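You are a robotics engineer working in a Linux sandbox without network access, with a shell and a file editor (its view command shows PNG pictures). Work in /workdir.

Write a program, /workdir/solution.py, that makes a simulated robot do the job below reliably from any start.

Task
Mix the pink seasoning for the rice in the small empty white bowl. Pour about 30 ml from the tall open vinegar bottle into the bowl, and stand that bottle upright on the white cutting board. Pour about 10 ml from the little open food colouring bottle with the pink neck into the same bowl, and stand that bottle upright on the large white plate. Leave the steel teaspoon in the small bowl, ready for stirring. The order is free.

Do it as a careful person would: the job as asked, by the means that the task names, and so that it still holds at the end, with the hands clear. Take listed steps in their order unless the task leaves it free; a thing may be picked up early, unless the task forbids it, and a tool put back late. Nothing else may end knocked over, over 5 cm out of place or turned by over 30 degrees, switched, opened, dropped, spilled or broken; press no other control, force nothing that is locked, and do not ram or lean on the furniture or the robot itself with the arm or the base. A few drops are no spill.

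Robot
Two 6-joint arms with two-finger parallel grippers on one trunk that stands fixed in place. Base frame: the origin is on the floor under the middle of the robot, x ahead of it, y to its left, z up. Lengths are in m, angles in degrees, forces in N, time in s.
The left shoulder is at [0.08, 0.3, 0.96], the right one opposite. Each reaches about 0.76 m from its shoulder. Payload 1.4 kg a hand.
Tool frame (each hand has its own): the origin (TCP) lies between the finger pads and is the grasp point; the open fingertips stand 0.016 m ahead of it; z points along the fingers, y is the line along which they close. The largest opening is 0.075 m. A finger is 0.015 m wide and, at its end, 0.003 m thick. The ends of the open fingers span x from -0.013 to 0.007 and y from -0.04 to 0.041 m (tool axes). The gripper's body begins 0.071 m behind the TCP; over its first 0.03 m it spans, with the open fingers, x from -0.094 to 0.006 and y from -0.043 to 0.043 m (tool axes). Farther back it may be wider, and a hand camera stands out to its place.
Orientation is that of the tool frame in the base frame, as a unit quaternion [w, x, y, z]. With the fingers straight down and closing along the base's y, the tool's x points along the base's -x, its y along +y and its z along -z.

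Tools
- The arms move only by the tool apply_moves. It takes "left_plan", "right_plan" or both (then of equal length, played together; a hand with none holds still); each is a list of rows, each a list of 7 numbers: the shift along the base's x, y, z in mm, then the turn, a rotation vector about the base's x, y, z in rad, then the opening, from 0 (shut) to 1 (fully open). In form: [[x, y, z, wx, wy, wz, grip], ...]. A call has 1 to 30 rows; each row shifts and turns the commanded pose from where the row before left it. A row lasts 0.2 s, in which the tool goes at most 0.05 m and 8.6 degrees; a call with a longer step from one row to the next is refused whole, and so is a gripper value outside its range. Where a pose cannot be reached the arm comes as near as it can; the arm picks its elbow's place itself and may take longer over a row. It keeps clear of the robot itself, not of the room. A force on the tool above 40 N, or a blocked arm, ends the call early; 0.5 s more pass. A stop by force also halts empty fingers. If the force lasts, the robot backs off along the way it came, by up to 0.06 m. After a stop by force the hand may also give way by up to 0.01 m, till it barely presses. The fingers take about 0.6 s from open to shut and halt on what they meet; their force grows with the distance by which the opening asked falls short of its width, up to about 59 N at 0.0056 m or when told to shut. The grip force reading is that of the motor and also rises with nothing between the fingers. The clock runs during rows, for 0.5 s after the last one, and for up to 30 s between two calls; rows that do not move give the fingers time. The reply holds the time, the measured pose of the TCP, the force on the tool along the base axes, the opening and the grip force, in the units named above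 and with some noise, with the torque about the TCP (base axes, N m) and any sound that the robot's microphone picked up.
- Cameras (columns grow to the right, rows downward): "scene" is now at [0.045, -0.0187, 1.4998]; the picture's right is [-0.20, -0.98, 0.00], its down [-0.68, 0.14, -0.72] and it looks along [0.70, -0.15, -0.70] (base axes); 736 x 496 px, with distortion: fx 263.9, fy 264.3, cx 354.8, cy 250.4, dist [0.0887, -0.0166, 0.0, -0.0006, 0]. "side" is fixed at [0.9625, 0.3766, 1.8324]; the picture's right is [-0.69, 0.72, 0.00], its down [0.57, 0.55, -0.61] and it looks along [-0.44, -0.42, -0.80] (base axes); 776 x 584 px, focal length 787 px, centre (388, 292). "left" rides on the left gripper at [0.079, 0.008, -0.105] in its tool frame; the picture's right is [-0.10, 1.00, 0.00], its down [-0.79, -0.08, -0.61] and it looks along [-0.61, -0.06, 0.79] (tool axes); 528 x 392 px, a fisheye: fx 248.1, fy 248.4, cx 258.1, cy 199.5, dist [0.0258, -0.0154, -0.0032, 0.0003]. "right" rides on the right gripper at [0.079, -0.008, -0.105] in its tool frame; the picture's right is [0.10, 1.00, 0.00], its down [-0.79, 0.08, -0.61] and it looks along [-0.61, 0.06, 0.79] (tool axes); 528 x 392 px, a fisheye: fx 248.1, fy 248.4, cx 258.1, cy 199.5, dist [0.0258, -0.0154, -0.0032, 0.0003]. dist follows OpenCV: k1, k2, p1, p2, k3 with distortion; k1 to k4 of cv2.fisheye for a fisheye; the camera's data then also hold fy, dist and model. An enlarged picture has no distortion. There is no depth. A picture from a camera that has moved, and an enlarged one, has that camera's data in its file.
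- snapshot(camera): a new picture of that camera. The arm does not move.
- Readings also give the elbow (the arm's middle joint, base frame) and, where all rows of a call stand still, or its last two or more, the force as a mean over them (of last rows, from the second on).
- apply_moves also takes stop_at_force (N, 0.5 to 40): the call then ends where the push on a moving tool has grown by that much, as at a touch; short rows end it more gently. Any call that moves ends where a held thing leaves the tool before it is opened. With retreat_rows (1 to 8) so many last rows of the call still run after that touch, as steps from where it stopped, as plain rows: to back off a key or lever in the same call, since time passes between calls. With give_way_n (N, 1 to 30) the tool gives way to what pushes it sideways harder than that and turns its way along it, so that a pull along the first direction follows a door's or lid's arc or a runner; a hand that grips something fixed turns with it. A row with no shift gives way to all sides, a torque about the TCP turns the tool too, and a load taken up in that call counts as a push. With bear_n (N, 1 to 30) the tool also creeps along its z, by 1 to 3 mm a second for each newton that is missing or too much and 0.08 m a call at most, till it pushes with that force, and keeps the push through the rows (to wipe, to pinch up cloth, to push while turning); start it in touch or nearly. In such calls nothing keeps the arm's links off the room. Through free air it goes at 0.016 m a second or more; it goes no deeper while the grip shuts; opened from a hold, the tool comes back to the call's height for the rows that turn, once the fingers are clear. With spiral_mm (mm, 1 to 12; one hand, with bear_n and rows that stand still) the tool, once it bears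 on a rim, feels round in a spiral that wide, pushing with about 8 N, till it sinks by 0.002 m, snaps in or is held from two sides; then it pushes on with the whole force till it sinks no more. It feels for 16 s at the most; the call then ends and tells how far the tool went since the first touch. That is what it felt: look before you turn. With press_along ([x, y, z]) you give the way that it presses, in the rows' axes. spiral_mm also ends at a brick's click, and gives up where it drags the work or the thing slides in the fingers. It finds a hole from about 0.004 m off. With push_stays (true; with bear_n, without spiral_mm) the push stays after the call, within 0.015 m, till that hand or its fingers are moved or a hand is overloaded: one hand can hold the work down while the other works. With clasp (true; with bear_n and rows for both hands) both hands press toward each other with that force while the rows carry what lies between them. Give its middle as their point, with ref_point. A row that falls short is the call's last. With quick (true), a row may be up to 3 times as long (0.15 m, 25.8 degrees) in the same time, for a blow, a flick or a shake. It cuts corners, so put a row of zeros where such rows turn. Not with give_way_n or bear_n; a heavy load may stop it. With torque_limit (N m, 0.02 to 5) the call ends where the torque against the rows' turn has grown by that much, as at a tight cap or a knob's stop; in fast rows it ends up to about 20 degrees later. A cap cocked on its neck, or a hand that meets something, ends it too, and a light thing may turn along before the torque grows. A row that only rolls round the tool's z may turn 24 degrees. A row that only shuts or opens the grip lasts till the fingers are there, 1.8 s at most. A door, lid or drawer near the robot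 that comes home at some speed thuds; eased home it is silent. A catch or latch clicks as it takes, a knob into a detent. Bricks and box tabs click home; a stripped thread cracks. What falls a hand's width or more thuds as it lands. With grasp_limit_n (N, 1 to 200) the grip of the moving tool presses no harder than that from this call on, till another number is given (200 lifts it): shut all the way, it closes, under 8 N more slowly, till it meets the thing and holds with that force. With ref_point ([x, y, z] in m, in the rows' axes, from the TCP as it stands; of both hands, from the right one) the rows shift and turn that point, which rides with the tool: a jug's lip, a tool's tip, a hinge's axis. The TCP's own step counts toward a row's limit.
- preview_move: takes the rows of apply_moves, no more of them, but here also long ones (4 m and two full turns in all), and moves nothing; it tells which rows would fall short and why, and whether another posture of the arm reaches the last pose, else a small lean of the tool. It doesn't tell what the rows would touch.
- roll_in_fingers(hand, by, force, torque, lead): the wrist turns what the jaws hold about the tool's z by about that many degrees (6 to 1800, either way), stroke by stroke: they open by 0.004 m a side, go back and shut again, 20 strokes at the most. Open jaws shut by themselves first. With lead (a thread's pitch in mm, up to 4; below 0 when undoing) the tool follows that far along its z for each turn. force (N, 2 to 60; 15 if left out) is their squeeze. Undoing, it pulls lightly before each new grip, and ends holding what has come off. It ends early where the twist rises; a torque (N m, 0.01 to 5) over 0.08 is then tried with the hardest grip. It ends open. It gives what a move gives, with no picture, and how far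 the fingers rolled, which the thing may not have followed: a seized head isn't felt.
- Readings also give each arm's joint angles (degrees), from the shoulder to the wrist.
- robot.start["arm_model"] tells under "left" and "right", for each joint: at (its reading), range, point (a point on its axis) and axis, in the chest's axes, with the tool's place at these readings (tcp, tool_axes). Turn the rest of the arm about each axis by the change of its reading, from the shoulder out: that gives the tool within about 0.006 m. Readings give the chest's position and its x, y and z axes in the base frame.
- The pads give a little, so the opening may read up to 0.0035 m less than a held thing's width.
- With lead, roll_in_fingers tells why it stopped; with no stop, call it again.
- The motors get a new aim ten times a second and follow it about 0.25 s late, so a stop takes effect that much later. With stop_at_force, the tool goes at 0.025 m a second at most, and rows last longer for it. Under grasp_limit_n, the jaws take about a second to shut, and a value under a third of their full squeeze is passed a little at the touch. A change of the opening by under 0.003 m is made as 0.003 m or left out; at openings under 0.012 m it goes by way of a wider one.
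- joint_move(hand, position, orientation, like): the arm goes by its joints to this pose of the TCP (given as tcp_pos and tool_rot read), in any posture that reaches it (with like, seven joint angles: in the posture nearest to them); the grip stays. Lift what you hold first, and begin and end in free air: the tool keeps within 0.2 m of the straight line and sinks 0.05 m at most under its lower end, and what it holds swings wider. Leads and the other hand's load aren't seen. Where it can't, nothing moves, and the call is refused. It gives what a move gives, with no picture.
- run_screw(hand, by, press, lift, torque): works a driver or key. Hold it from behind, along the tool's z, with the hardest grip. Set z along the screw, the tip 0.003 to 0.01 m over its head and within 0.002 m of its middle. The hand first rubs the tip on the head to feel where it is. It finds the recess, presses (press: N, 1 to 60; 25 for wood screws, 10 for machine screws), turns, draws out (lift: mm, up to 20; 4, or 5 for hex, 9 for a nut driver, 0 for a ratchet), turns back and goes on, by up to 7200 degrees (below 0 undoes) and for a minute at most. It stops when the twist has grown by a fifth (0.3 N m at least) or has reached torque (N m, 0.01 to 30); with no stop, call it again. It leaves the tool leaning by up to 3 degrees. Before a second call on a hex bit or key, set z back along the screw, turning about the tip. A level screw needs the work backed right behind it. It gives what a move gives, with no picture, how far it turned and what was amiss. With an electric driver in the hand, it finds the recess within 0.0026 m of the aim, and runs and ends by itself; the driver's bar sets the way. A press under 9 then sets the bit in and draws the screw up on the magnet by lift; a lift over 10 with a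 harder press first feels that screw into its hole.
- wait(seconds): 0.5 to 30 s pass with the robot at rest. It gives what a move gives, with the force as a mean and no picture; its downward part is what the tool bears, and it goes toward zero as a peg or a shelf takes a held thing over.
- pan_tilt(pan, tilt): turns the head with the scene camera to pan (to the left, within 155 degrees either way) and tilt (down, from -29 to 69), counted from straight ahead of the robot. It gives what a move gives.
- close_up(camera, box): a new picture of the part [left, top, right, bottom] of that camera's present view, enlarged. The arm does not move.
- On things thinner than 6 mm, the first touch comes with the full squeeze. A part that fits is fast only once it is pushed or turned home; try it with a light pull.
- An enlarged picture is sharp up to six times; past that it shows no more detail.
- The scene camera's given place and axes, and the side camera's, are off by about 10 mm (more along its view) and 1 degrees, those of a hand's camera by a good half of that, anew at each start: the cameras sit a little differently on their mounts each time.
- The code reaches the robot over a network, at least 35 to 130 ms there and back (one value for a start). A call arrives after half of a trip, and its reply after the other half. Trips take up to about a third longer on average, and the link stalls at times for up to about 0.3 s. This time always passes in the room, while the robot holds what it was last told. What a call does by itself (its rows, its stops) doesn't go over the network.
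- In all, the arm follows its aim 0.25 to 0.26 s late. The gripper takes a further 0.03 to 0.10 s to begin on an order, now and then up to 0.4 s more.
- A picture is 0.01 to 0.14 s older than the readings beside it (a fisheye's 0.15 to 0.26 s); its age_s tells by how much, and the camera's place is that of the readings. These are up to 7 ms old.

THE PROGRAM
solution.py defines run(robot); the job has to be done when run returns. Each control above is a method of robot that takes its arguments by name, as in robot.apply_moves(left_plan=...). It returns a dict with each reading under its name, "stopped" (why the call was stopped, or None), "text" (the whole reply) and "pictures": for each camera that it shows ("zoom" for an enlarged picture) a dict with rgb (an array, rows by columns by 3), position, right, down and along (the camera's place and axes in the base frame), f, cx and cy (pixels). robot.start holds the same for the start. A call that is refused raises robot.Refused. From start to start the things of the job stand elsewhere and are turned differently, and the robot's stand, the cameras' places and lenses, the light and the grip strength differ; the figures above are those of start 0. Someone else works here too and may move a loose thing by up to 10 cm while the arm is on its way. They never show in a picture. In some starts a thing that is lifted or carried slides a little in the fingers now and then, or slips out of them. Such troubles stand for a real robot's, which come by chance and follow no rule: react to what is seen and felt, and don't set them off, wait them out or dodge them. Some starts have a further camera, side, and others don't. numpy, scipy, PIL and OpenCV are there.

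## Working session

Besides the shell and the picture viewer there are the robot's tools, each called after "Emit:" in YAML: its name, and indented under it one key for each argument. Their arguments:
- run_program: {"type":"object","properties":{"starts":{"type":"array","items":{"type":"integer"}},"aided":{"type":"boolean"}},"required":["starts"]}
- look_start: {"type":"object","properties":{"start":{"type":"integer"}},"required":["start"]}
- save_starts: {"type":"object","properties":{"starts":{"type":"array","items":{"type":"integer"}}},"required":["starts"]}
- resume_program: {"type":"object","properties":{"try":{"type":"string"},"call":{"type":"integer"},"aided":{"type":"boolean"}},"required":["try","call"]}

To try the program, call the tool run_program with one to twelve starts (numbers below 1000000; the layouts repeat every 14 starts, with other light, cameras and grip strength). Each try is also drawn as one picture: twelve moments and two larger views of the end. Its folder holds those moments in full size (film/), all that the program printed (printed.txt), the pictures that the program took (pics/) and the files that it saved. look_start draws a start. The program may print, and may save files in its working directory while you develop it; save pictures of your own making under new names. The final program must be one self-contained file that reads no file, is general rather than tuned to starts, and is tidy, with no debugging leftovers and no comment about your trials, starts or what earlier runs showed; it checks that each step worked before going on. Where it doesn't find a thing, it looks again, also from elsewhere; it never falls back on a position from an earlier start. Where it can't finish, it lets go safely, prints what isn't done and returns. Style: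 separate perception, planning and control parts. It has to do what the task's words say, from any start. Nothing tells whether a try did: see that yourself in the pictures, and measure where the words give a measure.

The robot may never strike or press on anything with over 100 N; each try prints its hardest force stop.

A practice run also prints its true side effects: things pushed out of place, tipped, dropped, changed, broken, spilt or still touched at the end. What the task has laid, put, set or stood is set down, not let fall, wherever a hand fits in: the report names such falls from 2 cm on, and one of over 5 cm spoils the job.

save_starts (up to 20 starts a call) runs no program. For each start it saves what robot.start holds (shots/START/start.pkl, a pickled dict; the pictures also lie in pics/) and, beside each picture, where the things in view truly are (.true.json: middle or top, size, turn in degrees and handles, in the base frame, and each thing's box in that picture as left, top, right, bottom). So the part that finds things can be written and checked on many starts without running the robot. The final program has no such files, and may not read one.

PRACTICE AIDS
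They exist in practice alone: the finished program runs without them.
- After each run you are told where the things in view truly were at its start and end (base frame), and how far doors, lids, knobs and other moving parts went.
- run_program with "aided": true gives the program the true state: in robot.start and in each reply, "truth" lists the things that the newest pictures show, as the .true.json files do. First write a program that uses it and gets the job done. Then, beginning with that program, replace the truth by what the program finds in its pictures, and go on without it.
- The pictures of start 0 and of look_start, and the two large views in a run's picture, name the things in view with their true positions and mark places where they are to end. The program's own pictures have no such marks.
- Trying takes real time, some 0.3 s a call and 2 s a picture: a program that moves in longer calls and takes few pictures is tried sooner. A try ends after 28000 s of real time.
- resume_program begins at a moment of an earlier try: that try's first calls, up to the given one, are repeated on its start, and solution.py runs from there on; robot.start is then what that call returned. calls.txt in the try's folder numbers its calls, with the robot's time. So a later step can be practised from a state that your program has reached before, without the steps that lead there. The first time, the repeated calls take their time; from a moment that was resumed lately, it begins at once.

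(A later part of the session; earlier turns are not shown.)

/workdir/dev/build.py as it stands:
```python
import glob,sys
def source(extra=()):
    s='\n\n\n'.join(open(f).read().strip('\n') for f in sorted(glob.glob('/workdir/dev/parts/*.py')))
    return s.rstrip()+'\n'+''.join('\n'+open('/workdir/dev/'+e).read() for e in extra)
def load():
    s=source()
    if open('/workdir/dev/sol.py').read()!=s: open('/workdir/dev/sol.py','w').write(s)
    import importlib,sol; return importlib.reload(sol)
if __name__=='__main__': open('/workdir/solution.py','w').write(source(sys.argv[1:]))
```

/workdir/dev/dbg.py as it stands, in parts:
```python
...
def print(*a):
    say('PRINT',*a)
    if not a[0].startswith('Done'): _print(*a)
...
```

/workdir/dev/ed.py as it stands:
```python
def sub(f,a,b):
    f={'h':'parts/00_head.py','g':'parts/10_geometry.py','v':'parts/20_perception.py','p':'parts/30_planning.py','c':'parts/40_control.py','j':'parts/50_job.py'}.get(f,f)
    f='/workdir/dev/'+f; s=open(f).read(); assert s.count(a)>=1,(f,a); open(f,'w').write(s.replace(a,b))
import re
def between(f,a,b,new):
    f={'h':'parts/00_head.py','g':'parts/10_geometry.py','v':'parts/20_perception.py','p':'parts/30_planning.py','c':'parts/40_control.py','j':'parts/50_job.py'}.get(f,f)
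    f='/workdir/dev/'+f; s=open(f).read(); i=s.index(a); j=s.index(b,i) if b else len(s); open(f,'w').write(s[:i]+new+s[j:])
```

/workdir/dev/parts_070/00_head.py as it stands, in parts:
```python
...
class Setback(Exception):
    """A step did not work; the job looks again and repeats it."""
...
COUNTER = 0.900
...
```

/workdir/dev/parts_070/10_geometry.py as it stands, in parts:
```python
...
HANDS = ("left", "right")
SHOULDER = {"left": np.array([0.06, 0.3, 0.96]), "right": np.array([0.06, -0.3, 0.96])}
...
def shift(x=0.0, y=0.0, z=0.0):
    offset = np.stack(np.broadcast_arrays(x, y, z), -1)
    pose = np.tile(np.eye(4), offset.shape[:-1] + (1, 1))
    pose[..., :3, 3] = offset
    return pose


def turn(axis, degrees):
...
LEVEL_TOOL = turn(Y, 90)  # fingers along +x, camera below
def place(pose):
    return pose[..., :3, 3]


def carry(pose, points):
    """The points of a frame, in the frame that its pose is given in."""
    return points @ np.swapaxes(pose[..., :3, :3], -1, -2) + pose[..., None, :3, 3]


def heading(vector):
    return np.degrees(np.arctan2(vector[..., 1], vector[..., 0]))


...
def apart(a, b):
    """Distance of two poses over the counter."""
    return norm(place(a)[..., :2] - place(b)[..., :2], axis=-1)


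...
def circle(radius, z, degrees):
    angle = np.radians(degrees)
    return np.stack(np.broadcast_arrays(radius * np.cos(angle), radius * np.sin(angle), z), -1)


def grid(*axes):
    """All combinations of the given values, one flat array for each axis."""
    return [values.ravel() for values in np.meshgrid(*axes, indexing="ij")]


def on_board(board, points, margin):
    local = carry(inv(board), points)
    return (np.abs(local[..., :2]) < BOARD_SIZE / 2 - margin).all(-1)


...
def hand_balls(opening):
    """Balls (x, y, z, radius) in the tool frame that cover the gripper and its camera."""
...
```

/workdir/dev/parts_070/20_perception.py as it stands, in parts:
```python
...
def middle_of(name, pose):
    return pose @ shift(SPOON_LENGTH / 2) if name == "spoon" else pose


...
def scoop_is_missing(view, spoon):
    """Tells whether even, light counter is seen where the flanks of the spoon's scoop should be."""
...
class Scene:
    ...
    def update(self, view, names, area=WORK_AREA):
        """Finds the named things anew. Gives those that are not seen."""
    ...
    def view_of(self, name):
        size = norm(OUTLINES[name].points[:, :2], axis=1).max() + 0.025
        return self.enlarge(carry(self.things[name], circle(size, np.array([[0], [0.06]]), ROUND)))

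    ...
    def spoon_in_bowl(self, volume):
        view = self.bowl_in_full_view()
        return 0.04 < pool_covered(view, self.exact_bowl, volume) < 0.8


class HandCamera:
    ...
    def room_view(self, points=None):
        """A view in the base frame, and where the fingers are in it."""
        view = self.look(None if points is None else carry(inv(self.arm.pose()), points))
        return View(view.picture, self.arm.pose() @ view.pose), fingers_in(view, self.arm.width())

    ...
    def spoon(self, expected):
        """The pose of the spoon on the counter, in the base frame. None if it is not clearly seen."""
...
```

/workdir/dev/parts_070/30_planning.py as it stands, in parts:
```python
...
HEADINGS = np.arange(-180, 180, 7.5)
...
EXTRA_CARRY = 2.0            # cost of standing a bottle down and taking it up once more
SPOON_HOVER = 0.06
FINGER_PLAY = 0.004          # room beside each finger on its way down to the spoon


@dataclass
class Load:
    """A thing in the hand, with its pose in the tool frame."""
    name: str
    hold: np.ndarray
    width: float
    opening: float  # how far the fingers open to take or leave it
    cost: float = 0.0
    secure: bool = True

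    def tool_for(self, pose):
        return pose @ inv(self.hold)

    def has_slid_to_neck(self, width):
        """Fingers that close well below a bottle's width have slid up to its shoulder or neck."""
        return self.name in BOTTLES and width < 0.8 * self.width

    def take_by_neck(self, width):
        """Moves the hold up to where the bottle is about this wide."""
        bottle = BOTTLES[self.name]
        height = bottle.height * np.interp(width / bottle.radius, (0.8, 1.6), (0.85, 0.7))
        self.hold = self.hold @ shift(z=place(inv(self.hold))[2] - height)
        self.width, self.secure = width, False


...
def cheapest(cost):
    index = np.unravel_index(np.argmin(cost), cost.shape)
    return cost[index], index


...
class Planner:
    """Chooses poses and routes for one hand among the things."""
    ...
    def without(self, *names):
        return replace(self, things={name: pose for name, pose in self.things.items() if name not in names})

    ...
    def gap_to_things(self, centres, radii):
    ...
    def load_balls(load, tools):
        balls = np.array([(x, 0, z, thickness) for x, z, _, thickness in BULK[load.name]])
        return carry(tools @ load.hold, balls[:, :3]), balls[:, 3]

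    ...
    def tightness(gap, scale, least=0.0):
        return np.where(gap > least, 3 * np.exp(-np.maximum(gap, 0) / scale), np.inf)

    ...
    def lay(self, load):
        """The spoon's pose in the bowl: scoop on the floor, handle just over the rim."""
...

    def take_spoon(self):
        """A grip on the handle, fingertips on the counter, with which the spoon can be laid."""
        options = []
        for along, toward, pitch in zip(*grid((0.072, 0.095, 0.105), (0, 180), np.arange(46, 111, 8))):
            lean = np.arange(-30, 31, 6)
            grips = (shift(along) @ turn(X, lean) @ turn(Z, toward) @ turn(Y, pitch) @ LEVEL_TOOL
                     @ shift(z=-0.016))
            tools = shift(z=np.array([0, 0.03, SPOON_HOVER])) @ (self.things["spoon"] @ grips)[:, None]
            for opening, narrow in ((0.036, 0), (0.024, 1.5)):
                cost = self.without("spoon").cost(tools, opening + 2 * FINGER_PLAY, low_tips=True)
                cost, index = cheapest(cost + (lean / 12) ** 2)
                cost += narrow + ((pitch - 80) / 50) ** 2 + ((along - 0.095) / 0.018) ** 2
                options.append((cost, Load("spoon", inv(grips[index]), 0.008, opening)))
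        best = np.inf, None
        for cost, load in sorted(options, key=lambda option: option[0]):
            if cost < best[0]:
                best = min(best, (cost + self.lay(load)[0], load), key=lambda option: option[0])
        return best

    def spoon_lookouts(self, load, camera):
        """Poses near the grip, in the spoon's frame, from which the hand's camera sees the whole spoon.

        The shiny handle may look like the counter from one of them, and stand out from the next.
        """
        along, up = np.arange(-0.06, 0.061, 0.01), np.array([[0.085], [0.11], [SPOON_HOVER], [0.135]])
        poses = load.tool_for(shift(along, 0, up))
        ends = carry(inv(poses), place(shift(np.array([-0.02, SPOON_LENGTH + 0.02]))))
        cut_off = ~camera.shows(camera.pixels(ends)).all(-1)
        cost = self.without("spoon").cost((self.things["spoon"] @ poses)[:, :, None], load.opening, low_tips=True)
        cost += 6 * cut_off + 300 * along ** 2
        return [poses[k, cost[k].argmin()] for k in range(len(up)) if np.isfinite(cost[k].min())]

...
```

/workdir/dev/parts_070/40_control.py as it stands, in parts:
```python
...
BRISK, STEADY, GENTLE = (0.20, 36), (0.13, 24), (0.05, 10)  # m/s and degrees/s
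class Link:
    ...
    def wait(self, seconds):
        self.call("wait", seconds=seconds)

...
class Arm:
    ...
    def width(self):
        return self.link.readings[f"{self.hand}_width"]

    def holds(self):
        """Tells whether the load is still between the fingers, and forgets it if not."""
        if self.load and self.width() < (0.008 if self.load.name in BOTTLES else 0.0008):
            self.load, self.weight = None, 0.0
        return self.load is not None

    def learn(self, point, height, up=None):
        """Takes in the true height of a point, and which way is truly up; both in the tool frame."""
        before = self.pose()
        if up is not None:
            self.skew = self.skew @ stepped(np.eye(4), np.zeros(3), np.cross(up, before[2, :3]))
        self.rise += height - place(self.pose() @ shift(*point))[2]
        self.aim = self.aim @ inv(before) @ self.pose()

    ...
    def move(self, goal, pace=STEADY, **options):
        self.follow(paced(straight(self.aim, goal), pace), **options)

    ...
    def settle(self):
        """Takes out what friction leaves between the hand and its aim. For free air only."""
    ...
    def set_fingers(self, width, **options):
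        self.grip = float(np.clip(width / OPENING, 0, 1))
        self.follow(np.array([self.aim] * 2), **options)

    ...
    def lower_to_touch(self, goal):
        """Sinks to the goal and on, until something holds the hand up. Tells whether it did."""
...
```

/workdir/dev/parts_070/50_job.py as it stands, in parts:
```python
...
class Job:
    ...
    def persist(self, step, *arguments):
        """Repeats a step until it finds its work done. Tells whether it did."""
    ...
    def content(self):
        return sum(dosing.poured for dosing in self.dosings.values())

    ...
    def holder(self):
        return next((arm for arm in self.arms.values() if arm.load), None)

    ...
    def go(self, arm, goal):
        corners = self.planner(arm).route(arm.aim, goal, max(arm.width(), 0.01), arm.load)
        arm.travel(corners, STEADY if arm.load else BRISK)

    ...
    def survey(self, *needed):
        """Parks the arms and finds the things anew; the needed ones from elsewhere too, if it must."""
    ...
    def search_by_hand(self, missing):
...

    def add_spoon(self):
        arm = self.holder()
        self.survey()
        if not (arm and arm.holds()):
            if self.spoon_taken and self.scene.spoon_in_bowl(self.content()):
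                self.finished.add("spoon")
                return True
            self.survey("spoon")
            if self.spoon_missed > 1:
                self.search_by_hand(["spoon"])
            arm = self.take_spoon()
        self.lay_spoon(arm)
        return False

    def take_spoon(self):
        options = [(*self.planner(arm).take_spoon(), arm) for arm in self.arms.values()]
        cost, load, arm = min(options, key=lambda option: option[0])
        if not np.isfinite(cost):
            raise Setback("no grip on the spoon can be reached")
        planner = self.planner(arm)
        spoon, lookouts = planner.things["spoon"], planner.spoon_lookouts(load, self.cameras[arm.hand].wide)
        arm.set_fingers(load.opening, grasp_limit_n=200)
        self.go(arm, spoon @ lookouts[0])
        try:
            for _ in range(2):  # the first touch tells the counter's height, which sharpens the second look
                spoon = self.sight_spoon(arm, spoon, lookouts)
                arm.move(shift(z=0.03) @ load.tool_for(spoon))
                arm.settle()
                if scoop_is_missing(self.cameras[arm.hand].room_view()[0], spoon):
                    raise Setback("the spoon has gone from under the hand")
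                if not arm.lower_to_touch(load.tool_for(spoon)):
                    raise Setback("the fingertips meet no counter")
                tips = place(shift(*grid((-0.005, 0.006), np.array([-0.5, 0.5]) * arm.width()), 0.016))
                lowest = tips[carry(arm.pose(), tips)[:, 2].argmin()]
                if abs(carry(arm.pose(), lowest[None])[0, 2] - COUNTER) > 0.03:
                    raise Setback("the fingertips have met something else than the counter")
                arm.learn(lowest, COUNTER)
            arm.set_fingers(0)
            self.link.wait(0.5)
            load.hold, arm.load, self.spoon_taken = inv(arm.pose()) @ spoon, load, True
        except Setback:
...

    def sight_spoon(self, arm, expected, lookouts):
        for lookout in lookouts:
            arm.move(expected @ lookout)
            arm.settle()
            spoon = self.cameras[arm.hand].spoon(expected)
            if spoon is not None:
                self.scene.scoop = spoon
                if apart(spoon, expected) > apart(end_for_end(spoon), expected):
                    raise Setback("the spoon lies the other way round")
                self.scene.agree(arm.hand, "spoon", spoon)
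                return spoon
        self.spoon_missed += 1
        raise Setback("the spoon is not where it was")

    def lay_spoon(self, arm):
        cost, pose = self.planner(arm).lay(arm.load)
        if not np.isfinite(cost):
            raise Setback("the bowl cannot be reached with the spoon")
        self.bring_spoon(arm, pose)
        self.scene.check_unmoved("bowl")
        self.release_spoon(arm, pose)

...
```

```bash
cd /workdir/dev; python3 - <<'E'
from ed import *
sub('p','''FINGER_PLAY = 0.004          # room beside each finger on its way down to the spoon
''','''FINGER_PLAY = 0.004          # room beside each finger on its way down to the spoon
WAY_DOWN = np.array([0.075, 0.06, 0.045, 0.03, 0.015, 0])  # heights on that way
EDGE_SHY = 0.42              # nearer than this x, a spoon is not drawn toward the counter's front edge
SPOON_GRIPS = ((0.095, 0.036, 0), (0.105, 0.036, 0.3), (0.072, 0.036, 1.6),  # place along it, opening, cost
               (0.095, 0.024, 1.5), (0.105, 0.024, 1.8), (0.072, 0.024, 3.1))
SPOON_END_GRIPS = ((0.127, 0.036, 6), (0.127, 0.024, 7), (0.02, 0.048, 8))  # good only for drawing it along
''')
sub('p','''    secure: bool = True

    def tool_for''','''    secure: bool = True
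    drawn: tuple = (0, 0)  # how far it is drawn over the counter before it is lifted or left

    def tool_for''')
between('p','    def take_spoon(self):','    def spoon_lookouts','''    def way_down(self, grips):
        """The ways (..., step, 4, 4) down to grips on the spoon. Near the bowl they slant in under its rim."""
        bowl = self.things["bowl"]
        slant = np.clip((0.125 - apart(grips, bowl)) / 0.03, 0, 1)[..., None]
        moves = circle(slant * np.maximum(WAY_DOWN - 0.015, 0), WAY_DOWN, heading(place(grips - bowl))[..., None])
        return shift(*np.moveaxis(moves, -1, 0)) @ grips[..., None, :, :]

    def cost_by_spoon(self, tools, opening, load=None):
        """Cost of ways low over the counter. The bowl gets a wide berth, since a touch on its rim tips it."""
        balls, bowl = hand_balls(opening), replace(self, things={"bowl": self.things["bowl"]})
        gap = bowl.gap_to_things(carry(tools, balls[:, :3]), balls[:, 3]).min(-1)
        return (self.without("spoon").cost(tools, opening + 2 * FINGER_PLAY, load, low_tips=True)
                + 8 * self.tightness(gap, 0.006))

    def draw_clear(self, load):
        """How to draw the spoon out from under the bowl's rim: for lifting it, or for a better grip."""
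        far, toward = grid((0, 0.025, 0.05) if load.secure else (0.05, 0.08), HEADINGS[::2])
        moves = circle(far[:, None] * (0.5, 1, 1, 1), np.array([0, 0, 0.03, 0.055]), toward[:, None])
        tools = load.tool_for(shift(*np.moveaxis(moves, -1, 0)) @ self.things["spoon"])
        centres, radii = self.load_balls(load, tools[:, 1])
        cost = self.cost_by_spoon(tools, load.opening, load) + 15 * far
        cost += 200 * np.clip(EDGE_SHY - centres[..., 0].min(-1), 0, np.maximum(-moves[:, 1, 0], 0))
        cost += 5 * (far > 0) * on_board(self.things["board"], centres, -0.02).any(-1)
        if not load.secure:
            cost += self.tightness(self.without("spoon").gap_to_things(centres[:, 2:], radii[2:]), 0.04)
        cost, index = cheapest(cost)
        return cost, replace(load, drawn=tuple(moves[index][1, :2]))

    def take_spoon(self):
        """A grip with the fingertips on the counter: one with which the spoon can be laid, or else an end grip."""
        options, lean = [], np.arange(-30, 31, 6)
        for grip in SPOON_GRIPS + SPOON_END_GRIPS:
            along, opening, extra = grip
            for toward, pitch in zip(*grid((0, 180), np.arange(46, 111, 8))):
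                grips = (shift(along) @ turn(X, lean) @ turn(Z, toward) @ turn(Y, pitch) @ LEVEL_TOOL
                         @ shift(z=-0.016))
                cost = self.cost_by_spoon(self.way_down(self.things["spoon"] @ grips), opening)
                cost, index = cheapest(cost + (lean / (12 if along > 0.05 else 5)) ** 2)
                load = Load("spoon", inv(grips[index]), 0.008, opening, secure=grip in SPOON_GRIPS)
                options.append((cost + extra + ((pitch - 80) / 50) ** 2, load))
        best = np.inf, None
        for cost, load in sorted(options, key=lambda option: option[0]):
            if cost < best[0]:
                drawing, load = self.draw_clear(load)
                cost += drawing / 3 + (self.lay(load)[0] if load.secure else EXTRA_CARRY)
                best = min(best, (cost, load), key=lambda option: option[0])
        return best

''')
sub('p','''        cost = self.without("spoon").cost((self.things["spoon"] @ poses)[:, :, None], load.opening, low_tips=True)
''','''        cost = self.cost_by_spoon((self.things["spoon"] @ poses)[:, :, None], load.opening)
''')
E
cat > n3.py <<'E'
import build,pickle,time,glob,json,sys
S=build.load(); globals().update(vars(S))
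T=pickle.load(open('t344.pkl','rb'))
def show(T,tag):
    out=[]
    for hand in HANDS:
        P=Planner(hand,lambda p:p,T,np.array([.045,0,1.5])); t=time.time()
        c,l=P.take_spoon()
        if l:
            g=inv(l.hold); w=P.way_down(T['spoon']@g); b=hand_balls(l.opening)
            gap=replace(P,things={'bowl':T['bowl']}).gap_to_things(carry(w,b[:,:3]),b[:,3]).min()
            tip=g@shift(z=.016)
            out.append((c,f'{hand} c={c:.1f} along={tip[0,3]:.3f} op={l.opening} camx={g[0,0]:.1f} zx={g[0,2]:.2f} lean={np.degrees(np.arcsin(g[2,1])):.0f} sec={l.secure} drawn={np.round(l.drawn,3)} gap={gap*1000:.0f} t={time.time()-t:.1f}'))
    print(tag,min(out)[1] if out else None,flush=True)
if __name__=='__main__':
  show(T,'344')
  rng=np.random.default_rng(1)
  for d in (.05,.06,.07,.08):
    for tang in (.03,.06,.08,.1,.13):
      while True:
        sp=shift(*place(T['bowl']))@turn(Z,rng.uniform(0,360))@shift(-tang,d*rng.choice([-1,1]))
        pts=carry(sp,place(shift(np.array([0,.07,.14]))))
        if pts[:,0].min()>.37 and not on_board(T['board'],pts,-.01).any(): break
      show({**T,'spoon':sp},f'{d} {tang}')
E
python3 n3.py
```

```text
(no output)
```

```bash
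cd /workdir/dev; sed -i "s/globals().update(vars(S))/globals().update({k:v for k,v in vars(S).items() if k[0]!='_'})/" n3.py; python3 n3.py
```

```text
344 left c=10.5 along=0.105 op=0.024 camx=-0.9 zx=-0.34 lean=-12 sec=True drawn=[-0.013  0.048] gap=13 t=0.3
0.05 0.03 right c=5.1 along=0.105 op=0.036 camx=0.7 zx=-0.69 lean=6 sec=True drawn=[ 0.   -0.05] gap=20 t=0.2
0.05 0.06 left c=16.3 along=0.127 op=0.024 camx=-1.0 zx=-0.07 lean=-18 sec=False drawn=[-0.021  0.077] gap=15 t=0.3
0.05 0.08 right c=28.0 along=0.020 op=0.048 camx=-0.7 zx=0.69 lean=6 sec=False drawn=[-0.021 -0.077] gap=4 t=0.2
0.05 0.1 left c=14.1 along=0.020 op=0.048 camx=-0.7 zx=0.69 lean=-0 sec=False drawn=[-0.025 -0.043] gap=21 t=0.2
0.05 0.13 right c=11.1 along=0.020 op=0.048 camx=-0.8 zx=0.59 lean=-0 sec=False drawn=[0.   0.08] gap=41 t=0.2
0.06 0.03 right c=4.4 along=0.105 op=0.036 camx=0.7 zx=-0.69 lean=6 sec=True drawn=[ 0.   -0.05] gap=24 t=0.2
0.06 0.06 left c=12.8 along=0.127 op=0.036 camx=0.7 zx=-0.69 lean=-6 sec=False drawn=[0.   0.05] gap=17 t=0.1
0.06 0.08 right c=18.2 along=0.020 op=0.048 camx=0.9 zx=0.34 lean=6 sec=False drawn=[-0.025 -0.043] gap=13 t=0.3
0.06 0.1 right c=48.7 along=0.020 op=0.048 camx=0.9 zx=-0.47 lean=24 sec=False drawn=[ 0.   -0.08] gap=4 t=0.2
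0.06 0.13 right c=11.8 along=0.020 op=0.048 camx=-0.8 zx=0.59 lean=-0 sec=False drawn=[ 0.   -0.08] gap=43 t=0.3
0.07 0.03 right c=3.9 along=0.105 op=0.036 camx=-1.0 zx=-0.21 lean=-0 sec=True drawn=[-0.025 -0.043] gap=27 t=0.5
0.07 0.06 left c=15.5 along=0.127 op=0.036 camx=0.7 zx=-0.69 lean=12 sec=False drawn=[0.   0.08] gap=14 t=0.1
0.07 0.08 right c=17.1 along=0.020 op=0.048 camx=-0.7 zx=0.69 lean=6 sec=False drawn=[-0.021 -0.077] gap=13 t=0.2
0.07 0.1 right c=12.0 along=0.020 op=0.048 camx=-0.7 zx=0.69 lean=-0 sec=False drawn=[ 0.   -0.05] gap=28 t=0.2
0.07 0.13 right c=12.9 along=0.072 op=0.024 camx=-0.9 zx=0.34 lean=-18 sec=True drawn=[-0.025 -0.043] gap=12 t=0.7
0.08 0.03 right c=9.5 along=0.105 op=0.036 camx=-0.9 zx=0.47 lean=24 sec=True drawn=[ 0.    -0.025] gap=18 t=0.3
0.08 0.06 left c=7.6 along=0.105 op=0.024 camx=0.7 zx=-0.69 lean=-12 sec=True drawn=[-0.012  0.022] gap=19 t=0.2
0.08 0.08 left c=11.1 along=0.105 op=0.024 camx=-0.9 zx=-0.34 lean=18 sec=True drawn=[-0.006  0.024] gap=12 t=0.4
0.08 0.1 left c=12.3 along=0.020 op=0.048 camx=-0.8 zx=0.59 lean=-0 sec=False drawn=[-0.013  0.048] gap=25 t=0.3
0.08 0.13 left c=10.8 along=0.020 op=0.048 camx=-0.9 zx=0.47 lean=-0 sec=False drawn=[0.025 0.043] gap=39 t=0.6
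```

```bash
cd /workdir/dev; python3 - <<'E'
from ed import *
sub('p','''        for grip in SPOON_GRIPS + SPOON_END_GRIPS:
''','''        by_bowl = apart(middle_of("spoon", self.things["spoon"]), self.things["bowl"]) < 0.13
        for grip in SPOON_GRIPS + (SPOON_END_GRIPS if by_bowl else ()):
''')
between('j','    def add_spoon(self):','    def sight_spoon','''    def add_spoon(self):
        arm = self.holder()
        self.survey()
        if not (arm and arm.holds()):
            if self.spoon_taken and self.scene.spoon_in_bowl(self.content()):
                self.finished.add("spoon")
                return True
            self.survey("spoon")
            if self.spoon_missed > 1:
                self.search_by_hand(["spoon"])
            arm = self.take_spoon()
        if arm.load:
            self.lay_spoon(arm)
        return False

    def take_spoon(self):
        """Lifts the spoon by its handle, or only draws it away from the bowl if it lies too near for that."""
        options = [(*self.planner(arm).take_spoon(), arm) for arm in self.arms.values()]
        cost, load, arm = min(options, key=lambda option: option[0])
        if not np.isfinite(cost):
            raise Setback("no grip on the spoon can be reached")
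        spoon = self.pinch_spoon(arm, load)
        if any(load.drawn):
            arm.move(shift(z=0.002) @ load.tool_for(spoon), GENTLE)
            spoon = self.scene.scoop = shift(*load.drawn) @ spoon
            arm.move(shift(z=0.002) @ load.tool_for(spoon), GENTLE)
        if not load.secure:
            arm.load = None
            arm.set_fingers(load.opening)
        arm.move(shift(z=SPOON_HOVER) @ load.tool_for(spoon), GENTLE)
        self.spoon_taken |= load.secure
        if load.secure and not arm.holds():
            raise Setback("the fingers have missed the spoon")
        return arm

    def pinch_spoon(self, arm, load):
        """Shuts the fingers on the spoon, their tips on the counter. Gives the spoon's pose."""
        planner = self.planner(arm)
        spoon, lookouts = planner.things["spoon"], planner.spoon_lookouts(load, self.cameras[arm.hand].wide)
        arm.set_fingers(load.opening, grasp_limit_n=200)
        self.go(arm, spoon @ lookouts[0])
        for shuts in (False, True):  # the first touch tells the counter's height, which sharpens the second look
            spoon = self.sight_spoon(arm, spoon, lookouts)
            way = self.planner(arm).way_down(load.tool_for(spoon))
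            try:
                self.touch_counter(arm, spoon, way)
                if shuts:
                    arm.set_fingers(0)
                    self.link.wait(0.5)
                    load.hold, arm.load = inv(arm.pose()) @ spoon, load
            finally:
                if not arm.holds():
                    self.back_out(arm, load, way)
        if not arm.load:
            raise Setback("the fingers have missed the spoon")
        return spoon

    def touch_counter(self, arm, spoon, way):
        """Comes down round the spoon until a fingertip is on the counter, and takes in its height."""
        top, _, _, near, low, grip = way
        arm.move(top)
        arm.move(near)
        arm.settle()
        if scoop_is_missing(self.cameras[arm.hand].room_view()[0], spoon):
            raise Setback("the spoon has gone from under the hand")
        arm.move(low, GENTLE)
        if not arm.lower_to_touch(grip):
            raise Setback("the fingertips meet no counter")
        tips = place(shift(*grid((-0.005, 0.006), np.array([-0.5, 0.5]) * arm.width()), 0.016))
        lowest = tips[carry(arm.pose(), tips)[:, 2].argmin()]
        if abs(carry(arm.pose(), lowest[None])[0, 2] - COUNTER) > 0.03:
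            raise Setback("the fingertips have met something else than the counter")
        arm.learn(lowest, COUNTER)

    @staticmethod
    def back_out(arm, load, way):
        if arm.grip == 0:
            arm.set_fingers(load.opening)
        for pose in way[[-2, 0]]:
            if pose[2, 3] > arm.aim[2, 3]:
                arm.move(pose, GENTLE)

''')
E
cat > tight.py <<'E'
def _tight(s,rng):
    for _ in range(60):
        tang,d=rng.uniform(.05,.12),rng.uniform(.055,.075)
        for arm in sorted(s.arms.values(),key=lambda a:apart(shift(*SHOULDER[a.hand]),s.scene.things['spoon'])):
            P=s.planner(arm); sp=P.things['spoon']; b=place(inv(sp)@P.things['bowl']); sg=np.sign(b[1])
            out=max(abs(b[1]),.105)
            rel=[(0,b[1]-sg*out),(b[0]-tang,b[1]-sg*out),(b[0]-tang,b[1]-sg*d)]
            tgt=sp@shift(*rel[-1])
            pts=carry(tgt,place(shift(np.array([0,.07,.14]))))
            if pts[:,0].min()<.38 or on_board(P.things['board'],pts,-.02).any(): continue
            c,l=replace(P,things={**P.things,'spoon':tgt}).take_spoon()
            if not c<22: continue
            path=np.array([(0,0)]+rel); t=np.linspace(0,2,14)
            ps=sp@shift(np.interp(t,range(4),path[:,0]),np.interp(t,range(4),path[:,1]))
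            if P.cost_by_spoon(l.tool_for(ps),l.opening,l)>10: continue
            return arm,l,rel,tang,d
def _run(s):
    s.persist(s.get_ready)
    s.survey('spoon')
    rng=np.random.default_rng(int(abs(s.scene.things['bowl'][0,3])*1e7))
    r=_tight(s,rng)
    if r:
        arm,l,rel,tang,d=r
        print('setup',arm.hand,round(tang,3),round(d,3),l.secure)
        try:
            sp=s.pinch_spoon(arm,l)
            arm.move(shift(z=.002)@l.tool_for(sp),GENTLE)
            for q in rel:
                arm.move(shift(z=.002)@l.tool_for(sp@shift(*q)),GENTLE)
            sp=s.scene.scoop=sp@shift(*rel[-1])
            arm.load=None; arm.set_fingers(l.opening)
            s.back_out(arm,l,s.planner(arm).way_down(l.tool_for(sp)))
        except Setback as e: print('setup failed',e)
    else: print('no setup')
    def step():
        s.survey('spoon'); T=s.scene.things
        print('bowl',place(T['bowl']).round(4)[:2],'in spoon frame',place(inv(T['spoon'])@T['bowl']).round(3)[:2])
        arm=s.holder()
        if not (arm and arm.holds()): arm=s.take_spoon()
        if arm.load:
            s.lay_spoon(arm); return True
    s.persist(step)
    s.survey(); print('bowl',place(s.scene.things['bowl']).round(4)[:2]); s.scene.view_of('bowl')
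Job.run=_run
_pinch=Job.pinch_spoon
def _p(s,arm,l):
    g=inv(l.hold); tip=g@shift(z=.016)
    print(f' {arm.hand} along={tip[0,3]:.3f} op={l.opening} camx={g[0,0]:.1f} zx={g[0,2]:.2f} lean={np.degrees(np.arcsin(g[2,1])):.0f} drawn={np.round(l.drawn,3)}')
    r=_pinch(s,arm,l); print(' width',arm.width()); return r
Job.pinch_spoon=_p
E
python3 build.py tight.py; python3 -c "import sys; sys.path.insert(0,'/workdir'); import solution"
```

```text
(no output)
```

Emit:
run_program:
  starts: [100,101,102,103,104,105]

```text
start 100: the program ran to its end; ended at 146 s after 100 calls; force stops 0; side effects: none; picture: runs/071_start100/film.png
truly, at the start (base frame, m): rice vinegar bottle middle [0.568, -0.224, 0.999], turned -75.0 degrees; small rice bowl middle [0.529, -0.008, 0.93], turned -125.0 degrees; board top [0.765, 0.03, 0.911], turned -88.0 degrees; food colouring bottle middle [0.482, 0.126, 0.943], turned 71.0 degrees; serving plate top [0.52, 0.27, 0.906], turned -90.0 degrees; teaspoon middle [0.372, 0.066, 0.907], turned -75.0 degrees; serving plate middle [0.52, 0.27, 0.91], turned -90.0 degrees; vinegar cap middle [0.5, -0.35, 0.908], turned -90.0 degrees; right unit drawer middle [0.577, -0.25, 0.78], slid to 0.0 (shut 0.0, open 0.475); colouring cap middle [0.6, 0.38, 0.908], turned -90.0 degrees; right middle cupboard door middle [0.379, 0.226, 0.51], turned to 0.0 degrees (shut 0.0, open 108.0)
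truly, at the end (base frame, m): rice vinegar bottle middle [0.568, -0.224, 0.999], turned -75.0 degrees; small rice bowl middle [0.529, -0.008, 0.93], turned -125.0 degrees; board top [0.765, 0.03, 0.911], turned -88.0 degrees; food colouring bottle middle [0.482, 0.126, 0.943], turned 71.0 degrees; serving plate top [0.52, 0.27, 0.906], turned -90.0 degrees; teaspoon middle [0.498, -0.019, 0.949], turned 31.0 degrees
truly, parts that move: right unit drawer slides from 0 (shut) to 475 (open) mm: 0 at the start, 0 to 0 on the way, 0 at the end; right middle cupboard door turns from 0 (shut) to 108 (open) degrees: 0 at the start, 0 to 0 on the way, 0 at the end
setup left 0.066 0.059 False
 left along=0.127 op=0.024 camx=0.7 zx=-0.69 lean=12 drawn=[-0.025 -0.043]
setup failed the spoon is not quite where it was expected
bowl [0.5151 0.0063] in spoon frame [-0.039 -0.132]
 left along=0.105 op=0.036 camx=0.9 zx=-0.47 lean=-0 drawn=[-0. -0.]
 width 0.0073
bowl [0.5151 0.0063]

start 101: the program ran to its end; ended at 206 s after 134 calls; force stops 0; side effects: vinegar tipped; spilled 86 ml or g; something was spilt; picture: runs/071_start101/film.png
truly, at the start (base frame, m): rice vinegar bottle middle [0.547, -0.33, 0.999], turned -12.0 degrees; small rice bowl middle [0.524, -0.128, 0.93], turned 158.0 degrees; board top [0.765, -0.02, 0.911], turned -88.0 degrees; food colouring bottle middle [0.546, 0.04, 0.943], turned -7.0 degrees; serving plate top [0.445, 0.232, 0.906], turned 112.0 degrees; teaspoon middle [0.418, -0.164, 0.907], turned -89.0 degrees; serving plate middle [0.445, 0.232, 0.91], turned 112.0 degrees; vinegar cap middle [0.5, -0.4, 0.908], turned -90.0 degrees; right unit drawer middle [0.577, -0.3, 0.78], slid to 0.0 (shut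 0.0, open 0.475); colouring cap middle [0.6, 0.33, 0.908], turned -90.0 degrees; right middle cupboard door middle [0.379, 0.176, 0.51], turned to 0.0 degrees (shut 0.0, open 108.0)
truly, at the end (base frame, m): rice vinegar bottle middle [0.635, -0.509, 0.929], turned -26.0 degrees; small rice bowl middle [0.524, -0.128, 0.93], turned 158.0 degrees; board top [0.765, -0.02, 0.911], turned -88.0 degrees; food colouring bottle middle [0.546, 0.04, 0.943], turned -7.0 degrees; serving plate top [0.445, 0.232, 0.906], turned 112.0 degrees; teaspoon middle [0.56, -0.126, 0.95], turned 176.0 degrees; vinegar cap middle [0.5, -0.4, 0.908], turned -90.0 degrees
truly, parts that move: right unit drawer slides from 0 (shut) to 475 (open) mm: 0 at the start, 0 to 0 on the way, 0 at the end; right middle cupboard door turns from 0 (shut) to 108 (open) degrees: 0 at the start, 0 to 0 on the way, 0 at the end
setup right 0.086 0.072 False
 right along=0.020 op=0.048 camx=1.0 zx=0.07 lean=6 drawn=[-0.035 -0.035]
 width 0.0267
bowl [ 0.5345 -0.1485] in spoon frame [ 0.088 -0.078]
 right along=0.020 op=0.048 camx=1.0 zx=0.21 lean=-0 drawn=[-0.025 -0.043]
 width 0.0265
bowl [ 0.5345 -0.1485] in spoon frame [ 0.112 -0.094]
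 right along=0.095 op=0.024 camx=-1.0 zx=0.21 lean=-18 drawn=[-0.012 -0.022]
 width 0.0019
bowl [ 0.5344 -0.1484]

start 102: the program ran to its end; ended at 145 s after 100 calls; force stops 0; side effects: none; picture: runs/071_start102/film.png
truly, at the start (base frame, m): rice vinegar bottle middle [0.692, -0.32, 0.999], turned 90.0 degrees; small rice bowl middle [0.57, -0.035, 0.93], turned 4.0 degrees; board top [0.815, -0.02, 0.911], turned -88.0 degrees; food colouring bottle middle [0.425, 0.054, 0.943], turned 75.0 degrees; serving plate top [0.487, 0.273, 0.906], turned -20.0 degrees; teaspoon middle [0.507, -0.195, 0.907], turned -1.0 degrees; serving plate middle [0.487, 0.273, 0.91], turned -20.0 degrees; vinegar cap middle [0.55, -0.4, 0.908], turned -90.0 degrees; right unit drawer middle [0.627, -0.3, 0.78], slid to 0.0 (shut 0.0, open 0.475); colouring cap middle [0.65, 0.33, 0.908], turned -90.0 degrees; right middle cupboard door middle [0.429, 0.176, 0.51], turned to 0.0 degrees (shut 0.0, open 108.0)
truly, at the end (base frame, m): rice vinegar bottle middle [0.692, -0.32, 0.999], turned 90.0 degrees; small rice bowl middle [0.57, -0.035, 0.93], turned 4.0 degrees; board top [0.815, -0.02, 0.911], turned -88.0 degrees; food colouring bottle middle [0.425, 0.054, 0.943], turned 75.0 degrees; serving plate top [0.487, 0.273, 0.906], turned -20.0 degrees; teaspoon middle [0.575, -0.067, 0.949], turned 99.0 degrees
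truly, parts that move: right unit drawer slides from 0 (shut) to 475 (open) mm: 0 at the start, 0 to 0 on the way, 0 at the end; right middle cupboard door turns from 0 (shut) to 108 (open) degrees: 0 at the start, 0 to 0 on the way, 0 at the end
setup right 0.06 0.065 False
 right along=0.127 op=0.036 camx=0.7 zx=-0.69 lean=6 drawn=[-0.021 -0.077]
setup failed the fingers have missed the spoon
bowl [ 0.5872 -0.0405] in spoon frame [ 0.003 -0.166]
 right along=0.105 op=0.036 camx=0.9 zx=-0.47 lean=-0 drawn=[-0. -0.]
 width 0.0078
bowl [ 0.5871 -0.0401]

start 103: the program ran to its end; ended at 626 s after 361 calls; force stops 0; side effects: none; picture: runs/071_start103/film.png
truly, at the start (base frame, m): rice vinegar bottle middle [0.44, -0.271, 0.999], turned 11.0 degrees; small rice bowl middle [0.537, -0.008, 0.93], turned -87.0 degrees; board top [0.765, 0.03, 0.911], turned -88.0 degrees; food colouring bottle middle [0.579, 0.129, 0.943], turned 61.0 degrees; serving plate top [0.52, 0.27, 0.906], turned -90.0 degrees; teaspoon middle [0.393, -0.082, 0.907], turned -143.0 degrees; vinegar cap middle [0.5, -0.35, 0.908], turned -90.0 degrees; serving plate middle [0.52, 0.27, 0.91], turned -90.0 degrees; colouring cap middle [0.6, 0.38, 0.908], turned -90.0 degrees; right unit drawer middle [0.577, -0.25, 0.78], slid to 0.0 (shut 0.0, open 0.475); right middle cupboard door middle [0.379, 0.226, 0.51], turned to 0.0 degrees (shut 0.0, open 108.0)
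truly, at the end (base frame, m): rice vinegar bottle middle [0.44, -0.271, 0.999], turned 11.0 degrees; small rice bowl middle [0.537, -0.008, 0.93], turned -87.0 degrees; board top [0.765, 0.03, 0.911], turned -88.0 degrees; food colouring bottle middle [0.579, 0.129, 0.943], turned 61.0 degrees; serving plate top [0.52, 0.27, 0.906], turned -90.0 degrees; teaspoon middle [0.498, 0.019, 0.907], turned -153.0 degrees
truly, parts that move: right unit drawer slides from 0 (shut) to 475 (open) mm: 0 at the start, 0 to 0 on the way, 0 at the end; right middle cupboard door turns from 0 (shut) to 108 (open) degrees: 0 at the start, 0 to 0 on the way, 0 at the end; lunch box catch turns from 0 (shut) to 100 (open) degrees: 0 at the start, 0 to 0 on the way, 0 at the end
setup right 0.116 0.064 False
 right along=0.020 op=0.048 camx=-0.8 zx=0.59 lean=-0 drawn=[0.   0.05]
 width 0.0272
bowl [ 0.5281 -0.0167] in spoon frame [ 0.12  -0.052]
 right along=0.020 op=0.048 camx=-0.8 zx=0.59 lean=-0 drawn=[0.   0.05]
Trying again: the fingers have missed the spoon
Trying again: not found: spoon
Trying again: not found: spoon
Trying again: not found: spoon
Trying again: not found: spoon
Trying again: not found: spoon
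Trying again: not found: spoon
Trying again: not found: spoon
Trying again: not found: spoon
Trying again: not found: spoon
Trying again: not found: spoon
Trying again: not found: spoon
Giving up on the step step
bowl [ 0.5238 -0.006 ]

start 104: the program ran to its end; ended at 449 s after 269 calls; force stops 0; side effects: none; picture: runs/071_start104/film.png
truly, at the start (base frame, m): rice vinegar bottle middle [0.582, -0.207, 0.999], turned -82.0 degrees; small rice bowl middle [0.521, -0.063, 0.93], turned 21.0 degrees; board top [0.765, 0.03, 0.911], turned -88.0 degrees; food colouring bottle middle [0.563, 0.077, 0.943], turned -152.0 degrees; serving plate top [0.428, 0.366, 0.906], turned 75.0 degrees; teaspoon middle [0.385, 0.074, 0.907], turned 97.0 degrees; vinegar cap middle [0.5, -0.35, 0.908], turned -90.0 degrees; serving plate middle [0.428, 0.366, 0.91], turned 75.0 degrees; right unit drawer middle [0.577, -0.25, 0.78], slid to 0.0 (shut 0.0, open 0.475); colouring cap middle [0.6, 0.38, 0.908], turned -90.0 degrees
truly, at the end (base frame, m): rice vinegar bottle middle [0.582, -0.207, 0.999], turned -82.0 degrees; small rice bowl middle [0.522, -0.062, 0.93], turned 21.0 degrees; board top [0.765, 0.03, 0.911], turned -88.0 degrees; food colouring bottle middle [0.563, 0.077, 0.943], turned -152.0 degrees; serving plate top [0.428, 0.366, 0.906], turned 75.0 degrees; teaspoon middle [0.443, -0.077, 0.907], turned 106.0 degrees; serving plate middle [0.428, 0.366, 0.91], turned 75.0 degrees
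truly, parts that move: right unit drawer slides from 0 (shut) to 475 (open) mm: 0 at the start, 0 to 0 on the way, 0 at the end; right middle cupboard door turns from 0 (shut) to 108 (open) degrees: 0 at the start, 0 to 0 on the way, 0 at the end
setup left 0.107 0.074 False
 left along=0.020 op=0.048 camx=-0.8 zx=0.59 lean=-0 drawn=[0.   0.08]
 width 0.0085
bowl [ 0.5098 -0.0696] in spoon frame [0.112 0.054]
 left along=0.020 op=0.048 camx=-0.7 zx=0.69 lean=-0 drawn=[-0.025 -0.043]
 width 0.0267
bowl [ 0.5098 -0.0696] in spoon frame [0.076 0.08 ]
 right along=0.105 op=0.024 camx=-0.9 zx=-0.34 lean=12 drawn=[-0.013 -0.048]
Trying again: the spoon is not where it was
bowl [ 0.5108 -0.0689] in spoon frame [0.072 0.08 ]
 right along=0.105 op=0.024 camx=-0.9 zx=-0.34 lean=12 drawn=[-0.012 -0.022]
Trying again: the spoon is not where it was
bowl [ 0.5108 -0.0689] in spoon frame [0.072 0.08 ]
 right along=0.105 op=0.024 camx=-0.9 zx=-0.34 lean=12 drawn=[-0.012 -0.022]
Trying again: the spoon is not where it was
bowl [ 0.5108 -0.0689] in spoon frame [0.072 0.08 ]
 right along=0.105 op=0.024 camx=-0.9 zx=-0.34 lean=12 drawn=[-0.012 -0.022]
Trying again: the spoon is not where it was
bowl [ 0.5108 -0.0689] in spoon frame [0.072 0.08 ]
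 right along=0.105 op=0.024 camx=-0.9 zx=-0.34 lean=12 drawn=[-0.012 -0.022]
Trying again: the spoon is not where it was
bowl [ 0.5108 -0.0689] in spoon frame [0.072 0.08 ]
 right along=0.105 op=0.024 camx=-0.9 zx=-0.34 lean=12 drawn=[-0.012 -0.022]
Trying again: the spoon is not where it was
bowl [ 0.5108 -0.0689] in spoon frame [0.072 0.08 ]
 right along=0.105 op=0.024 camx=-0.9 zx=-0.34 lean=12 drawn=[-0.012 -0.022]
Trying again: the spoon is not where it was
bowl [ 0.5108 -0.0689] in spoon frame [0.072 0.08 ]
 right along=0.105 op=0.024 camx=-0.9 zx=-0.34 lean=12 drawn=[-0.012 -0.022]
Trying again: the spoon is not where it was
bowl [ 0.5108 -0.0689] in spoon frame [0.072 0.08 ]
 right along=0.105 op=0.024 camx=-0.9 zx=-0.34 lean=12 drawn=[-0.012 -0.022]
Trying again: the spoon is not where it was
bowl [ 0.5109 -0.0689] in spoon frame [0.072 0.08 ]
 right along=0.105 op=0.024 camx=-0.9 zx=-0.34 lean=12 drawn=[-0.012 -0.022]
Trying again: the spoon is not where it was
bowl [ 0.5108 -0.0689] in spoon frame [0.072 0.08 ]
 right along=0.105 op=0.024 camx=-0.9 zx=-0.34 lean=12 drawn=[-0.012 -0.022]
Trying again: the spoon is not where it was
Giving up on the step step
bowl [ 0.5108 -0.0689]

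start 105: the program ran to its end; ended at 146 s after 96 calls; force stops 0; side effects: teaspoon is still touched; picture: runs/071_start105/film.png
truly, at the start (base frame, m): rice vinegar bottle middle [0.687, -0.268, 0.999], turned 53.0 degrees; small rice bowl middle [0.563, -0.138, 0.93], turned 70.0 degrees; board top [0.815, -0.02, 0.911], turned -88.0 degrees; food colouring bottle middle [0.648, 0.002, 0.943], turned -78.0 degrees; serving plate top [0.488, 0.258, 0.906], turned 174.0 degrees; teaspoon middle [0.414, -0.032, 0.907], turned -98.0 degrees; serving plate middle [0.488, 0.258, 0.91], turned 174.0 degrees; vinegar cap middle [0.55, -0.4, 0.908], turned -90.0 degrees; right unit drawer middle [0.627, -0.3, 0.78], slid to 0.0 (shut 0.0, open 0.475); colouring cap middle [0.65, 0.33, 0.908], turned -90.0 degrees; right middle cupboard door middle [0.429, 0.176, 0.51], turned to 0.0 degrees (shut 0.0, open 108.0)
truly, at the end (base frame, m): rice vinegar bottle middle [0.687, -0.268, 0.999], turned 53.0 degrees; small rice bowl middle [0.563, -0.138, 0.93], turned 70.0 degrees; board top [0.815, -0.02, 0.911], turned -88.0 degrees; food colouring bottle middle [0.648, 0.002, 0.943], turned -78.0 degrees; serving plate top [0.488, 0.258, 0.906], turned 174.0 degrees; teaspoon middle [0.265, -0.628, 1.104], turned -138.0 degrees; vinegar cap middle [0.55, -0.4, 0.908], turned -90.0 degrees
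truly, parts that move: right unit drawer slides from 0 (shut) to 475 (open) mm: 0 at the start, 0 to 0 on the way, 0 at the end; right middle cupboard door turns from 0 (shut) to 108 (open) degrees: 0 at the start, 0 to 0 on the way, 0 at the end
setup right 0.112 0.065 False
 right along=0.020 op=0.048 camx=1.0 zx=0.21 lean=6 drawn=[-0.05 -0.  ]
 width 0.0277
setup failed the right arm did not reach its aim
bowl [ 0.5458 -0.1386] in spoon frame [-0.032 -0.147]
Trying again: the bowl cannot be reached with the spoon
bowl [ 0.5459 -0.1386] in spoon frame [-0.032 -0.147]
Trying again: the bowl cannot be reached with the spoon
bowl [ 0.5459 -0.1386] in spoon frame [-0.032 -0.147]
Trying again: the bowl cannot be reached with the spoon
bowl [ 0.5459 -0.1386] in spoon frame [-0.032 -0.147]
Trying again: the bowl cannot be reached with the spoon
bowl [ 0.5459 -0.1387] in spoon frame [-0.032 -0.147]
Trying again: the bowl cannot be reached with the spoon
bowl [ 0.5458 -0.1386] in spoon frame [-0.032 -0.147]
Trying again: the bowl cannot be reached with the spoon
bowl [ 0.5459 -0.1386] in spoon frame [-0.032 -0.147]
Trying again: the bowl cannot be reached with the spoon
bowl [ 0.5458 -0.1386] in spoon frame [-0.032 -0.147]
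Trying again: the bowl cannot be reached with the spoon
bowl [ 0.5458 -0.1386] in spoon frame [-0.032 -0.147]
Trying again: the bowl cannot be reached with the spoon
bowl [ 0.5458 -0.1386] in spoon frame [-0.032 -0.147]
Trying again: the bowl cannot be reached with the spoon
bowl [ 0.5459 -0.1386] in spoon frame [-0.032 -0.147]
Trying again: the bowl cannot be reached with the spoon
bowl [ 0.5458 -0.1387] in spoon frame [-0.032 -0.147]
Trying again: the bowl cannot be reached with the spoon
Giving up on the step step
bowl [ 0.5459 -0.1387]
```

```bash
cd /workdir/dev; for s in 101 102 103 104; do ls ../runs/071_start$s/pics | grep png | tr '\n' ' ' | cut -c1-900; echo; done
```

```text
000_left.png 000_right.png 000_scene.png 000_side.png 007_left.png 011_zoom.png 015_zoom.png 016_right.png 020_zoom.png 024_zoom.png 026_scene.png 027_zoom.png 028_zoom.png 035_zoom.png 036_zoom.png 037_zoom.png 043_right.png 051_zoom.png 056_right.png 074_zoom.png 075_zoom.png 082_zoom.png 087_right.png 096_zoom.png 101_right.png 116_zoom.png 117_zoom.png 124_zoom.png 127_right.png 134_zoom.png 137_right.png 150_zoom.png 159_zoom.png 160_zoom.png 161_zoom.png 

000_left.png 000_right.png 000_scene.png 000_side.png 007_left.png 011_zoom.png 015_zoom.png 016_right.png 020_zoom.png 024_zoom.png 026_scene.png 027_zoom.png 028_zoom.png 033_zoom.png 034_zoom.png 036_zoom.png 040_right.png 052_zoom.png 057_right.png 070_zoom.png 071_zoom.png 078_zoom.png 082_right.png 091_zoom.png 096_right.png 109_zoom.png 119_zoom.png 120_zoom.png 121_zoom.png 

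000_left.png 000_right.png 000_scene.png 000_side.png 007_left.png 011_zoom.png 015_zoom.png 016_right.png 020_zoom.png 024_zoom.png 026_scene.png 027_zoom.png 028_zoom.png 035_zoom.png 039_right.png 050_zoom.png 054_right.png 074_zoom.png 075_zoom.png 082_zoom.png 087_right.png 096_zoom.png 101_right.png 113_zoom.png 114_zoom.png 117_scene.png 118_zoom.png 119_zoom.png 121_scene.png 122_zoom.png 123_zoom.png 125_scene.png 126_zoom.png 127_zoom.png 129_scene.png 130_zoom.png 131_zoom.png 133_left.png 137_side.png 138_zoom.png 139_zoom.png 141_side.png 142_zoom.png 143_zoom.png 146_side.png 147_zoom.png 148_zoom.png 151_side.png 152_zoom.png 153_zoom.png 155_side.png 156_zoom.png 157_zoom.png 160_left.png 163_right.png 167_scene.png 168_zoom.png 169_zoom.png 171_scene.png 172_zoom.png 173_zoom.png 175_scene.png 176_zoom.png 177_zoom.png 179_scene.png 180_zoom.png 181_zoom.png 183_scene.pn

000_left.png 000_right.png 000_scene.png 000_side.png 006_left.png 011_zoom.png 014_zoom.png 015_right.png 020_zoom.png 023_zoom.png 025_scene.png 026_zoom.png 027_zoom.png 033_zoom.png 037_left.png 047_zoom.png 052_left.png 070_zoom.png 071_zoom.png 078_zoom.png 083_left.png 092_zoom.png 097_left.png 111_zoom.png 112_zoom.png 118_zoom.png 119_zoom.png 120_zoom.png 124_right.png 131_zoom.png 133_zoom.png 136_zoom.png 138_zoom.png 141_zoom.png 142_zoom.png 148_zoom.png 150_zoom.png 154_zoom.png 157_zoom.png 159_zoom.png 160_zoom.png 165_zoom.png 167_zoom.png 172_zoom.png 175_zoom.png 177_zoom.png 178_zoom.png 184_zoom.png 186_zoom.png 190_zoom.png 194_zoom.png 196_zoom.png 197_zoom.png 203_zoom.png 205_zoom.png 209_zoom.png 213_zoom.png 215_zoom.png 216_zoom.png 221_zoom.png 223_zoom.png 227_zoom.png 230_zoom.png 232_zoom.png 233_zoom.png 238_zoom.png 240_zoom.png 242_zoom.png 244_zoom.pn
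```

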